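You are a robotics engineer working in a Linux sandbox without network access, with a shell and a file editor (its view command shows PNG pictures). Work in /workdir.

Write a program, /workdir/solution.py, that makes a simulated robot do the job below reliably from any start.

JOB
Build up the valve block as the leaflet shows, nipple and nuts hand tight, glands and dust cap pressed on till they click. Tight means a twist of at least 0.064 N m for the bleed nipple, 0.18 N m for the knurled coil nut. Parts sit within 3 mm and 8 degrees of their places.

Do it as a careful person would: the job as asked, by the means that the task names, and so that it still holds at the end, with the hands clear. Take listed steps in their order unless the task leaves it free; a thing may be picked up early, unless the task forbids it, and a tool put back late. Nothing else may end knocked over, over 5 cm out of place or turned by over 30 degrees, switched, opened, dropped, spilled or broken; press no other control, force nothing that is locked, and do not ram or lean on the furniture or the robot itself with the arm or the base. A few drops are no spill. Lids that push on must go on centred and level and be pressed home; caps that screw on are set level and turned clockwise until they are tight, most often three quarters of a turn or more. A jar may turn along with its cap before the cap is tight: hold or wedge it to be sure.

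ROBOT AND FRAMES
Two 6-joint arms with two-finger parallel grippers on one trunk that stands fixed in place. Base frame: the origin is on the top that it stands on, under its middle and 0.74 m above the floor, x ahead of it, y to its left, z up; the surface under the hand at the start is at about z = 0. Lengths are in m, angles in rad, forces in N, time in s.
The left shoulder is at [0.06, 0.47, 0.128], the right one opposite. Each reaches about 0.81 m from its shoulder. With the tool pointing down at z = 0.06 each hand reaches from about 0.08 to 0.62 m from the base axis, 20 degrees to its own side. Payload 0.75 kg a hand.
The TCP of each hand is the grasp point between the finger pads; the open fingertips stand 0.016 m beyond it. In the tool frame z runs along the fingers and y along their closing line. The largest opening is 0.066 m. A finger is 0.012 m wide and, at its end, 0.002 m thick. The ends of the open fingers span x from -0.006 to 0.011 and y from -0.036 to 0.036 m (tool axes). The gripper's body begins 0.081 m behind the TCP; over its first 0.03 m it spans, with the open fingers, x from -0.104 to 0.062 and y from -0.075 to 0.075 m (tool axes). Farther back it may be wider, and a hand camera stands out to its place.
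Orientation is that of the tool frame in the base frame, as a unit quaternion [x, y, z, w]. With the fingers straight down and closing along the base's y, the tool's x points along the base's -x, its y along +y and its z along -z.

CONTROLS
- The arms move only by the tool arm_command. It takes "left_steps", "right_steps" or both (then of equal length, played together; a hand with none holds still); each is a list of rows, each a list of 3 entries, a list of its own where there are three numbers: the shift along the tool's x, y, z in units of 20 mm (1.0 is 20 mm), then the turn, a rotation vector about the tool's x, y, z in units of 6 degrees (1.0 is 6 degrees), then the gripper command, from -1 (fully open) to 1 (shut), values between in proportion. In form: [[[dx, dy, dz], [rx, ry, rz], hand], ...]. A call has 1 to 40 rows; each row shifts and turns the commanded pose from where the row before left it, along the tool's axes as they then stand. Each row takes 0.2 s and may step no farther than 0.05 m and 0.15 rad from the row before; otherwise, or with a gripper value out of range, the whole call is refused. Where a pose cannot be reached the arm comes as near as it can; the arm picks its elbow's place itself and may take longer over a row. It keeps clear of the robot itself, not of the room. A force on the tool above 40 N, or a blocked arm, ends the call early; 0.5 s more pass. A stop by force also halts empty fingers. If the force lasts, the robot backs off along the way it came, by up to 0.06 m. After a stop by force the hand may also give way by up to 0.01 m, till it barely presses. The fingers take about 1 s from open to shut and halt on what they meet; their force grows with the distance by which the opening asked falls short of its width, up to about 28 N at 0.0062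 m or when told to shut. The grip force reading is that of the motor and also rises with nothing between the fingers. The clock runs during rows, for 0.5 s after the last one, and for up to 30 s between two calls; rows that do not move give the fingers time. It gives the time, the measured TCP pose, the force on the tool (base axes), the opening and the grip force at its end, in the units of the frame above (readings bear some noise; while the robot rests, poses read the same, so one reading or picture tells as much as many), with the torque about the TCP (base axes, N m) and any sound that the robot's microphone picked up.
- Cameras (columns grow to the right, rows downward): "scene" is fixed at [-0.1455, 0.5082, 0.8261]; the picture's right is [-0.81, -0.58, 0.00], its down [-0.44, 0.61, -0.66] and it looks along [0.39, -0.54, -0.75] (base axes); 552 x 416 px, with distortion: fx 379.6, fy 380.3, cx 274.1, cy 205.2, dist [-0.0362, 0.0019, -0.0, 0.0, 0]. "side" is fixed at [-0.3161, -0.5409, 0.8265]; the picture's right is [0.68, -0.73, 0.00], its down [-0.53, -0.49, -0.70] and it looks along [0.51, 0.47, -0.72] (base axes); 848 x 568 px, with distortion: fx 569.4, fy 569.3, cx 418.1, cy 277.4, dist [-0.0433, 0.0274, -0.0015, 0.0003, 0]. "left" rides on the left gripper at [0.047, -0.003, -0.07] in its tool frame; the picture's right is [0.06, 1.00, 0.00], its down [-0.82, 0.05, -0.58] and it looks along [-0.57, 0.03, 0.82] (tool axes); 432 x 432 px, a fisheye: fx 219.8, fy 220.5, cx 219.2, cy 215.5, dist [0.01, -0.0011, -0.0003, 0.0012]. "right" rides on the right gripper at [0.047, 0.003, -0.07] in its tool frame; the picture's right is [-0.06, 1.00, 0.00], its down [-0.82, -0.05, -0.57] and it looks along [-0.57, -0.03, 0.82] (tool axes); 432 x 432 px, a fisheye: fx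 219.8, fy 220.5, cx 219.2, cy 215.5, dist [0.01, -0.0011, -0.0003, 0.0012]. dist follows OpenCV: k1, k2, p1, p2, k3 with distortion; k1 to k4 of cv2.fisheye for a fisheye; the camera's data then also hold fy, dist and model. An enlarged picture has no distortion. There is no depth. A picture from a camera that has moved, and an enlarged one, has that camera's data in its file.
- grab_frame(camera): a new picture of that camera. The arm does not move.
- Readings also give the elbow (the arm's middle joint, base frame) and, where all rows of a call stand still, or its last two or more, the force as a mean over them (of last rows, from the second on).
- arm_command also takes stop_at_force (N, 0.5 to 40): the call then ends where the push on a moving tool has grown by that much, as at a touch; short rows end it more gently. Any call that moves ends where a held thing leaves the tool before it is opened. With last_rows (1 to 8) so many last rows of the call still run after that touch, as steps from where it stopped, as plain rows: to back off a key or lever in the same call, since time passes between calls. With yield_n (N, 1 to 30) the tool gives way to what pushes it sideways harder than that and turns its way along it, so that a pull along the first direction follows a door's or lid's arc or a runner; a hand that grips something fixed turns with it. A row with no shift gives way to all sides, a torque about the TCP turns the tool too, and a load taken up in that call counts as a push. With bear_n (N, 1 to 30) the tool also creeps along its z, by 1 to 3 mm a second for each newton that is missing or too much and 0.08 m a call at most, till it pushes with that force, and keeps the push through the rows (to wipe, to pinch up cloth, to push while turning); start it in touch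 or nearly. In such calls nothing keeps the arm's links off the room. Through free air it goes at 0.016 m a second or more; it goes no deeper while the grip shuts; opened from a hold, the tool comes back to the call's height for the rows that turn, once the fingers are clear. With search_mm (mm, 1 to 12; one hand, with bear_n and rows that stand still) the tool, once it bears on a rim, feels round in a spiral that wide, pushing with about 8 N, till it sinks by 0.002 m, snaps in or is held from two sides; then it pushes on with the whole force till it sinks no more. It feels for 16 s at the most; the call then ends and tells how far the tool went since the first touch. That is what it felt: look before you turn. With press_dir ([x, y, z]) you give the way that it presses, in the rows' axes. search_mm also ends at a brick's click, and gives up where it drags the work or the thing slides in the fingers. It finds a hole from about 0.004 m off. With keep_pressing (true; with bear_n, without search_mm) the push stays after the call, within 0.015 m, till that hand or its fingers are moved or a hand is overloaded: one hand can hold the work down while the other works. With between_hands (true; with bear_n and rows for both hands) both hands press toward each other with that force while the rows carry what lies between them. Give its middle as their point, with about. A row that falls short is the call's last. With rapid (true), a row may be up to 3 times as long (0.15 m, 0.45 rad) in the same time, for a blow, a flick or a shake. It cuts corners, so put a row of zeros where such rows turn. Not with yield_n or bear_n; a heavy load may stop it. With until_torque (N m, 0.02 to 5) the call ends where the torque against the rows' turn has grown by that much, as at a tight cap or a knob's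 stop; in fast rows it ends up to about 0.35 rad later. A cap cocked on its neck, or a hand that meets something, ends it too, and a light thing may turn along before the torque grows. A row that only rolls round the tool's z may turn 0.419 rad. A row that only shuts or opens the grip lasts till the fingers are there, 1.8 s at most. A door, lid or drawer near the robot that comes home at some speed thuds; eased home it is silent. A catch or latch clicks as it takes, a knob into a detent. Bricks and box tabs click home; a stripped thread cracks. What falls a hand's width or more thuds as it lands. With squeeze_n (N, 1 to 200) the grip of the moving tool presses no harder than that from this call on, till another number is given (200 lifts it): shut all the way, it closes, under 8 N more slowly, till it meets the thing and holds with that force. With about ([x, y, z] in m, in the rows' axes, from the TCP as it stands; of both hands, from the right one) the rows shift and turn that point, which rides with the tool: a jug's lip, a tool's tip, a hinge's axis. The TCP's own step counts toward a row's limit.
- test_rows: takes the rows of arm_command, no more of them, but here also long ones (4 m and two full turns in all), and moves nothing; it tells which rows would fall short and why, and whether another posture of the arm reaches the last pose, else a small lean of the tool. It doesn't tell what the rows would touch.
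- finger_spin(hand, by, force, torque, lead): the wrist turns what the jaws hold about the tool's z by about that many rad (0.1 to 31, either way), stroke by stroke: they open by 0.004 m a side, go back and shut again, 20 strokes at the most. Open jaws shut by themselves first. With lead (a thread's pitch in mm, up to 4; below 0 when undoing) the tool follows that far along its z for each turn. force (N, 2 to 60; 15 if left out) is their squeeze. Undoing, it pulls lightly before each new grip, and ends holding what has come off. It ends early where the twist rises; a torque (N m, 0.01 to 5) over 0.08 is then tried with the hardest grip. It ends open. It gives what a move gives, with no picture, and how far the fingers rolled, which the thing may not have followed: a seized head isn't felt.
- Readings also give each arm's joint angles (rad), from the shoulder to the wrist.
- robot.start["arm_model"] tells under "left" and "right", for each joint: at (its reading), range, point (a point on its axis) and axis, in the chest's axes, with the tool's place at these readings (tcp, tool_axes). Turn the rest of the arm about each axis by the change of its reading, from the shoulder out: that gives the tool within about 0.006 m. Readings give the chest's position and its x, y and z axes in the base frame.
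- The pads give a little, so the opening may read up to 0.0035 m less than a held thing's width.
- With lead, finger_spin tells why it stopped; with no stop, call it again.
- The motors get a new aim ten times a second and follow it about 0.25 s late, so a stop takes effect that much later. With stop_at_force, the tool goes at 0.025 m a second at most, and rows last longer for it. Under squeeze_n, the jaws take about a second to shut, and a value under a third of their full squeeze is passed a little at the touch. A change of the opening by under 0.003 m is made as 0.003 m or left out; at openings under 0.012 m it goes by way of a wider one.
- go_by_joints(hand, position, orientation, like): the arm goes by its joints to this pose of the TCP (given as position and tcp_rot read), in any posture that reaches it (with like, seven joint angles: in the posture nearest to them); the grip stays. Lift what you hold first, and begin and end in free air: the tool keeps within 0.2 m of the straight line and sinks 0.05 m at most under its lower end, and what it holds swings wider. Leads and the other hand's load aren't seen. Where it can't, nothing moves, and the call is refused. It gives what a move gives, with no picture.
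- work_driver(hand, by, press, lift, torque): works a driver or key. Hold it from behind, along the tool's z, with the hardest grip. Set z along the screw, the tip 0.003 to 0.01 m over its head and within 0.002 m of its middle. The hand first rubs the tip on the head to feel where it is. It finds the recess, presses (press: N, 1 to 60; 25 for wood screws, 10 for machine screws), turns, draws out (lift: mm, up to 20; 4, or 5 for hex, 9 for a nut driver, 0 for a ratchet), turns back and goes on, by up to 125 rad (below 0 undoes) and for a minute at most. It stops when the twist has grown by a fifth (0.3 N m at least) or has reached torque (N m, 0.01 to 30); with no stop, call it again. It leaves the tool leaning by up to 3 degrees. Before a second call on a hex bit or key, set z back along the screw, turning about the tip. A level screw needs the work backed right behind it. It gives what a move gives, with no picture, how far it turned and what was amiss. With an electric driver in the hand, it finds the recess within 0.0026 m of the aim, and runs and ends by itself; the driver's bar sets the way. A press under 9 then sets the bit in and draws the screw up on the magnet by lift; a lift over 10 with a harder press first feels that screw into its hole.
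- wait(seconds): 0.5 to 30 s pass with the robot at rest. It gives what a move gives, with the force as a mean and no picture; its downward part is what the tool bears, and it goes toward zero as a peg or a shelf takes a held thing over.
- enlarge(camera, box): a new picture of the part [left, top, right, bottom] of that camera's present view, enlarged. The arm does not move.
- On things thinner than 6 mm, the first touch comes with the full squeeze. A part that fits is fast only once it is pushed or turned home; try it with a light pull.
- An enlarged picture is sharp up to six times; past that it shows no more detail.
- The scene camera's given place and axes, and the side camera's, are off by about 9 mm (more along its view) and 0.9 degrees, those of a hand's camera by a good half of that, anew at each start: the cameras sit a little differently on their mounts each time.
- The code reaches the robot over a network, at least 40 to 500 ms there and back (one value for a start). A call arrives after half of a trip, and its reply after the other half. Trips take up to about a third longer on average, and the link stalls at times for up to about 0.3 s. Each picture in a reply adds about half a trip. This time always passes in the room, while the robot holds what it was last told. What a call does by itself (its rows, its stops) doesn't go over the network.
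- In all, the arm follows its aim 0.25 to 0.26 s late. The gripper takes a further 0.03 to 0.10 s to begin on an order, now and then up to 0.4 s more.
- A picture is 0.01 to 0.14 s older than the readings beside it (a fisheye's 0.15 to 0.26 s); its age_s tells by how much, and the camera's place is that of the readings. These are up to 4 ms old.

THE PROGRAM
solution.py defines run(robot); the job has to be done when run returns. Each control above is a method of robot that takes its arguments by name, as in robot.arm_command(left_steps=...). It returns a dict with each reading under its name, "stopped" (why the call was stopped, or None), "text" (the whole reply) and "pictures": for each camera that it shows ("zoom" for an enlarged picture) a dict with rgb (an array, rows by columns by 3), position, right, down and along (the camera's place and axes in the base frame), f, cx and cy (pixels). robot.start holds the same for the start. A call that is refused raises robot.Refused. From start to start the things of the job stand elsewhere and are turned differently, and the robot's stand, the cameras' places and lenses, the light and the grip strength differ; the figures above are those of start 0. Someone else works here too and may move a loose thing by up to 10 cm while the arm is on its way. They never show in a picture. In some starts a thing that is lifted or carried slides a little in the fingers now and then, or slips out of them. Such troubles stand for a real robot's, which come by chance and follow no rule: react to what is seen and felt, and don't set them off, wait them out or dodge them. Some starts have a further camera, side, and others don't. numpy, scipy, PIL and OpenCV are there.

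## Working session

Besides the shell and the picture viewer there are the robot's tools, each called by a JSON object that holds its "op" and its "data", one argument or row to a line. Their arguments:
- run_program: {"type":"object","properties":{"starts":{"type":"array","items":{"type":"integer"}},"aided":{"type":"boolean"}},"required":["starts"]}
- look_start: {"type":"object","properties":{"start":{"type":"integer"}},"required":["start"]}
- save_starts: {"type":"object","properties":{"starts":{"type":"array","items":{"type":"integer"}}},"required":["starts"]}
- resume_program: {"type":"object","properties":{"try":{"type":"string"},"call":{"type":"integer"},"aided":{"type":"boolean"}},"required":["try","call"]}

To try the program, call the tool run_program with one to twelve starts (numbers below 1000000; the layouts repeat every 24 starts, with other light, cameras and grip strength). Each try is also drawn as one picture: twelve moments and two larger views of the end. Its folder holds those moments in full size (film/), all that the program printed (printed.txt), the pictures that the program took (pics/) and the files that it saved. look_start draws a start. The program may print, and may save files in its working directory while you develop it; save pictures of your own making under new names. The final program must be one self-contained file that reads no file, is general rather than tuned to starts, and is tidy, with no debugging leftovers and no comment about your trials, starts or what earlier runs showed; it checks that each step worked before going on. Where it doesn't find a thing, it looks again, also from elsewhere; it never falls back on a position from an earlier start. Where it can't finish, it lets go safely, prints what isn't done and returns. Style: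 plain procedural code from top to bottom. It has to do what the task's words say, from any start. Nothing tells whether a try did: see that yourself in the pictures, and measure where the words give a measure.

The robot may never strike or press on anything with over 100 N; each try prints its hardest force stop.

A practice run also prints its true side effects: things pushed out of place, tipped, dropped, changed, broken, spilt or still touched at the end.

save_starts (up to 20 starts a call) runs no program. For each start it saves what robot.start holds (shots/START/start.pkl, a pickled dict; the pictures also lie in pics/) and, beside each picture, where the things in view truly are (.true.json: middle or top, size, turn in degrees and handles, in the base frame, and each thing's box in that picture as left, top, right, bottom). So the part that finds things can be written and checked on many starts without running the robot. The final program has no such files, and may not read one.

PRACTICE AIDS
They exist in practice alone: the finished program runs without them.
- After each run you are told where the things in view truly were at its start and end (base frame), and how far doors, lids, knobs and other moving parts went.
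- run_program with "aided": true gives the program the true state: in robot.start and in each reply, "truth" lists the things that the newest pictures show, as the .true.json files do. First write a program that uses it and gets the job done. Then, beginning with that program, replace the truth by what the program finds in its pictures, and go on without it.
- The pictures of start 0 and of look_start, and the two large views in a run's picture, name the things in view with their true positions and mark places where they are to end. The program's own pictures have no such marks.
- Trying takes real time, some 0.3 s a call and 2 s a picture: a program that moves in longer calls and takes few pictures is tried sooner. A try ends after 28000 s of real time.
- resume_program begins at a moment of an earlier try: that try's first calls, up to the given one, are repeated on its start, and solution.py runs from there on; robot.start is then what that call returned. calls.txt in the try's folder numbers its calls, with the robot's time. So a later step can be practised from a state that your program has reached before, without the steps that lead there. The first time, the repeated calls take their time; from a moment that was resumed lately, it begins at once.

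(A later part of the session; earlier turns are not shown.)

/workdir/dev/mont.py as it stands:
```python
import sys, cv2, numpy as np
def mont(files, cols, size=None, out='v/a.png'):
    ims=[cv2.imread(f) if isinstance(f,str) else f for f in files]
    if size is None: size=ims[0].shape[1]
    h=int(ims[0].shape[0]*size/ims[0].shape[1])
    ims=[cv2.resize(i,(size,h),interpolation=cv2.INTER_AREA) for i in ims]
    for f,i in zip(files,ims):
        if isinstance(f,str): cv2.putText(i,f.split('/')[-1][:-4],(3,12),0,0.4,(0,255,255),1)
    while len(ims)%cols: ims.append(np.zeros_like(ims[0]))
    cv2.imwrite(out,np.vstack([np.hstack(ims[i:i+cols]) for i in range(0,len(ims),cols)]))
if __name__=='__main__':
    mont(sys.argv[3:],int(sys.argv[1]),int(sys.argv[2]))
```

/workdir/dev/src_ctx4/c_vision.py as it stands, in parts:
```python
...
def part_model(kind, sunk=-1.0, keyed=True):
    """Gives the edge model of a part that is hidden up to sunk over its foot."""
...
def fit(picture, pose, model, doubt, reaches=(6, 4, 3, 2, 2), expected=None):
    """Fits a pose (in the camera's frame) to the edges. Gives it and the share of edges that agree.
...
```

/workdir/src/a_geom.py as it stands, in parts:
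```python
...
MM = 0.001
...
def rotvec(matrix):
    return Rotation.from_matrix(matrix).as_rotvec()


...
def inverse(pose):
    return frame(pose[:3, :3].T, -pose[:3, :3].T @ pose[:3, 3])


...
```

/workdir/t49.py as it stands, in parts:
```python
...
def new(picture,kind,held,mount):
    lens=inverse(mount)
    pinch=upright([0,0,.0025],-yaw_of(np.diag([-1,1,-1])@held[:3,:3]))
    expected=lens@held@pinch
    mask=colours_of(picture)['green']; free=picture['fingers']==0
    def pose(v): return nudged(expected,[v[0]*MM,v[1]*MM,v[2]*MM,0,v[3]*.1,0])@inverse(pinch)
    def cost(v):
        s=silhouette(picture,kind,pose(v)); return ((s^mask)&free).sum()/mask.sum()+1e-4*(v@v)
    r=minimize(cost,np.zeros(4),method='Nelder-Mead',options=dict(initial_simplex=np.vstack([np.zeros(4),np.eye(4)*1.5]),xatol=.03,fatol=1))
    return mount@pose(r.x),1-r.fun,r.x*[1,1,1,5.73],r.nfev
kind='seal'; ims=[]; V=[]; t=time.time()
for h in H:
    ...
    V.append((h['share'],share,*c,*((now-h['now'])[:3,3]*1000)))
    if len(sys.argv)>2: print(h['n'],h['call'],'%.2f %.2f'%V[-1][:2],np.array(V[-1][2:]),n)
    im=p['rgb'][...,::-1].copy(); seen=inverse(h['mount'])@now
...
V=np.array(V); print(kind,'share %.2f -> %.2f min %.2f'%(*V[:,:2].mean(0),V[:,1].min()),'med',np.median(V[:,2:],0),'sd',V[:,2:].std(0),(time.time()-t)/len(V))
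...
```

View /workdir/v/a.png

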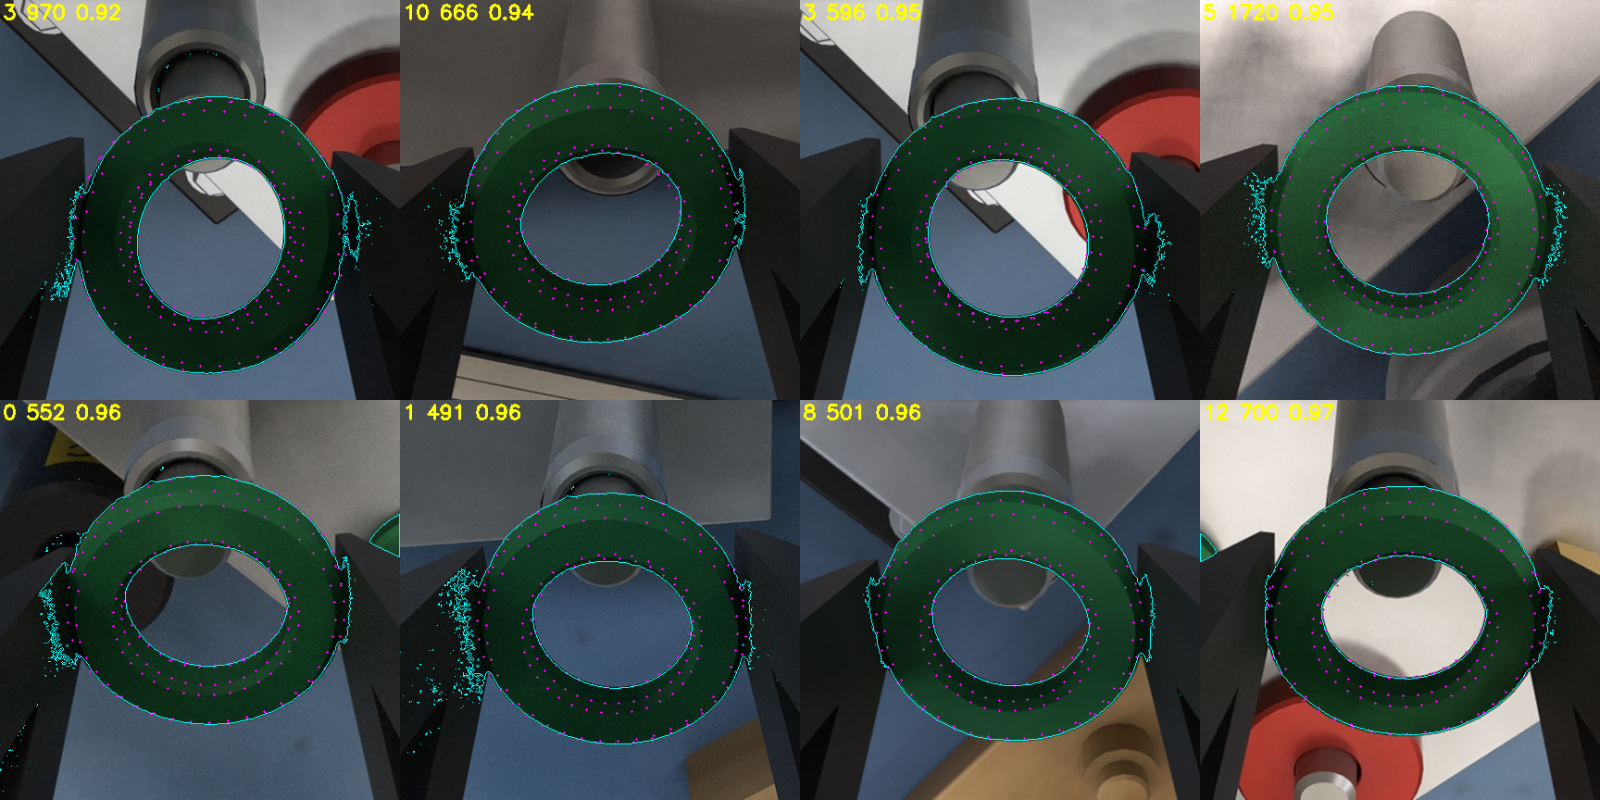

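```bash
cd /workdir; python3 - <<'EOF'
from dev.sub import *
sub('t49.py',"v[2]*MM,0,v[3]*.1,0]","v[2]*MM,v[3]*.1,v[4]*.1,0]","np.zeros(4),method","np.zeros(5),method","np.vstack([np.zeros(4),np.eye(4)*1.5]),xatol=.03","np.vstack([np.zeros(5),np.eye(5)*1.5]),xatol=.02","[1,1,1,5.73]","[1,1,1,5.73,5.73]",
"    return mount@pose(r.x),1-r.fun","""    picture['soft']=cv2.GaussianBlur(np.sqrt(picture['rgb'].astype(np.float32))*16,(0,0),0.9)
    s2,sh=fit(picture,pose(r.x),part_model(kind),(.001,.001,.002,.05,.05,.01),(3,2,2)); c=inverse(pose(r.x))@s2; E.append((sh,*(c[:3,3]*1000),*np.degrees(rotvec(c[:3,:3]))))
    return mount@pose(r.x),1-r.fun""","kind='seal'; ims","E=[]; kind='seal'; ims","mont([i","E=np.array(E); print('edge refit: share %.2f'%E[:,0].mean(),E[:,1:].mean(0),E[:,1:].std(0))\nmont([i","np.array(V[-1][2:]),n)","np.array(V[-1][2:7]),'%.2f'%E[-1][0])")
EOF
python3 t49.py 0 v | awk 'NR%2==1 || NR>41'; python3 t49.py 1 v | head -32
```

```text
0 479 0.58 0.98 [-0.4  0.4  0.4  0.5 -0.4] 0.52
0 552 0.37 0.97 [-0.5  0.4  0.4  2.7 -0.4] 0.54
1 522 0.58 0.98 [1.4 0.7 0.7 0.7 0.3] 0.49
2 473 0.57 0.98 [ 0.6 -0.2  0.9 -1.1  0.7] 0.54
2 569 0.41 0.99 [ 0.2 -0.2  1.3  2.  -0.2] 0.55
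3 596 0.17 0.95 [  0.4   0.7   3.6   5.  -31.4] 0.24
3 826 0.16 0.98 [ -0.7   0.4   4.9   8.2 -34.6] 0.44
3 1018 0.21 0.98 [0.2 0.5 3.5 0.2 0.4] 0.51
4 572 0.45 0.98 [1.1 0.1 0.4 1.9 0.1] 0.51
4 772 0.48 0.98 [ 1.   0.1  0.6 -0.3  1. ] 0.51
5 1471 0.47 0.96 [ 1.6  0.8  1.9 -3.4 -2.4] 0.54
5 1798 0.29 0.97 [ 0.5  0.8  0.9 -0.5 -2.7] 0.53
6 549 0.51 0.99 [ 0.3  0.2  0.4 -1.5  0.9] 0.49
8 445 0.42 0.98 [-0.8  0.7  1.4  0.9  0.2] 0.52
8 501 0.30 0.98 [0.5 0.8 1.7 2.7 0.7] 0.50
9 493 0.32 0.99 [ 1.  -0.3  1.   3.4 -0.8] 0.51
10 628 0.29 0.98 [-0.7  0.3  2.  -0.1  0.7] 0.55
10 701 0.30 0.98 [-0.1  0.4  1.8  2.1  0.8] 0.45
12 672 0.45 0.98 [ 1.6  0.6  0.6 -0.5 -0.1] 0.57
13 502 0.57 0.99 [-0.6 -0.1  0.5  1.1  1.1] 0.49
13 614 0.71 0.99 [-0.5 -0.1  0.5  1.3  0.5] 0.57
seal share 0.42 -> 0.98 min 0.95 med [ 0.4  0.4  0.9  0.1  0.1  0.3 -0.  -0.8] sd [0.7 0.4 1.1 3.6 8.1 0.6 0.3 1.3] 0.11857233977899319
edge refit: share 0.50 [-0.1  0.1  0.3  0.1  0.2  0. ] [0.1 0.2 0.3 0.7 0.7 0. ]
0 489 0.59 0.96 [-0.3  0.   0.4  0.   0.9] 0.54
2 487 0.62 0.98 [-0.3  0.1  0.5 -0.9  2.1] 0.53
2 502 0.60 0.99 [-0.2  0.   0.3  0.2  2.6] 0.53
3 486 0.27 0.98 [-1.3  0.1  1.8  0.2 -4. ] 0.49
3 499 0.28 0.99 [-1.7 -0.1  1.4 -0.3 -3. ] 0.50
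3 512 0.20 0.97 [ -2.1  -0.1   2.8   1.5 -16.2] 0.51
3 525 0.18 0.98 [ -3.4  -0.    1.9   3.8 -25.6] 0.45
3 536 0.16 0.98 [ -3.2   0.4   2.6  -4.  -14.9] 0.27
3 614 0.11 0.96 [  0.3   0.8  16.3  18.  -26.1] 0.57
3 627 0.10 0.56 [  0.6  -6.3   6.1 -39.3  36.7] 0.08
3 640 0.07 0.62 [  6.5  -1.9   3.5 -30.5 -16.4] 0.11
3 712 0.40 0.98 [-1.   0.2  1.  -0.5 -1.4] 0.51
3 728 0.26 0.98 [-1.3  0.2  1.7 -0.4 -3.3] 0.54
3 743 0.23 0.99 [ -1.6   0.    1.8  -3.8 -16. ] 0.55
3 753 0.23 0.98 [ -4.2  -0.3   2.2  -3.5 -14.9] 0.53
3 764 0.21 0.97 [ -3.9  -0.4   2.5   1.  -29.5] 0.43
3 842 0.17 0.98 [ -1.8   0.6   5.5   1.9 -37.5] 0.43
3 857 0.22 0.98 [ -0.2  -0.    5.2   2.8 -36.7] 0.30
3 871 0.14 0.53 [  5.1  -2.3   2.  -20.3  18.1] 0.10
3 886 0.17 0.78 [ 10.   -2.3  -0.3 -13.3  39.6] 0.10
3 906 0.08 0.33 [  5.1  -0.6   3.9   2.7 -28.1] 0.19
3 1031 0.19 0.96 [ -2.6  -0.8   3.8   9.7 -24. ] 0.21
3 1040 0.20 0.96 [ -4.7  -0.7   2.5  11.8 -22.9] 0.27
3 1052 0.22 0.94 [-4.5 -0.8  2.8 13.7 -9.5] 0.22
3 1065 0.20 0.93 [ -3.2  -1.2   1.1   8.6 -16.5] 0.23
3 1076 0.21 0.94 [ -4.   -1.3   2.1  12.4 -10. ] 0.19
4 462 0.30 0.98 [ -0.   -0.    0.5   1.7 -14. ] 0.53
4 475 0.26 0.95 [ -0.7   0.    2.   -1.1 -10.9] 0.29
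4 486 0.23 0.95 [ -0.2   0.1   0.8   0.1 -14.7] 0.29
4 499 0.35 0.97 [ -0.3   0.1  -0.   -2.9 -12.7] 0.56
4 511 0.35 0.98 [ 0.2  0.1 -0.9  0.1 -6.2] 0.56
4 587 0.24 0.98 [ -0.1   0.1   0.5  -0.  -12.1] 0.53
```

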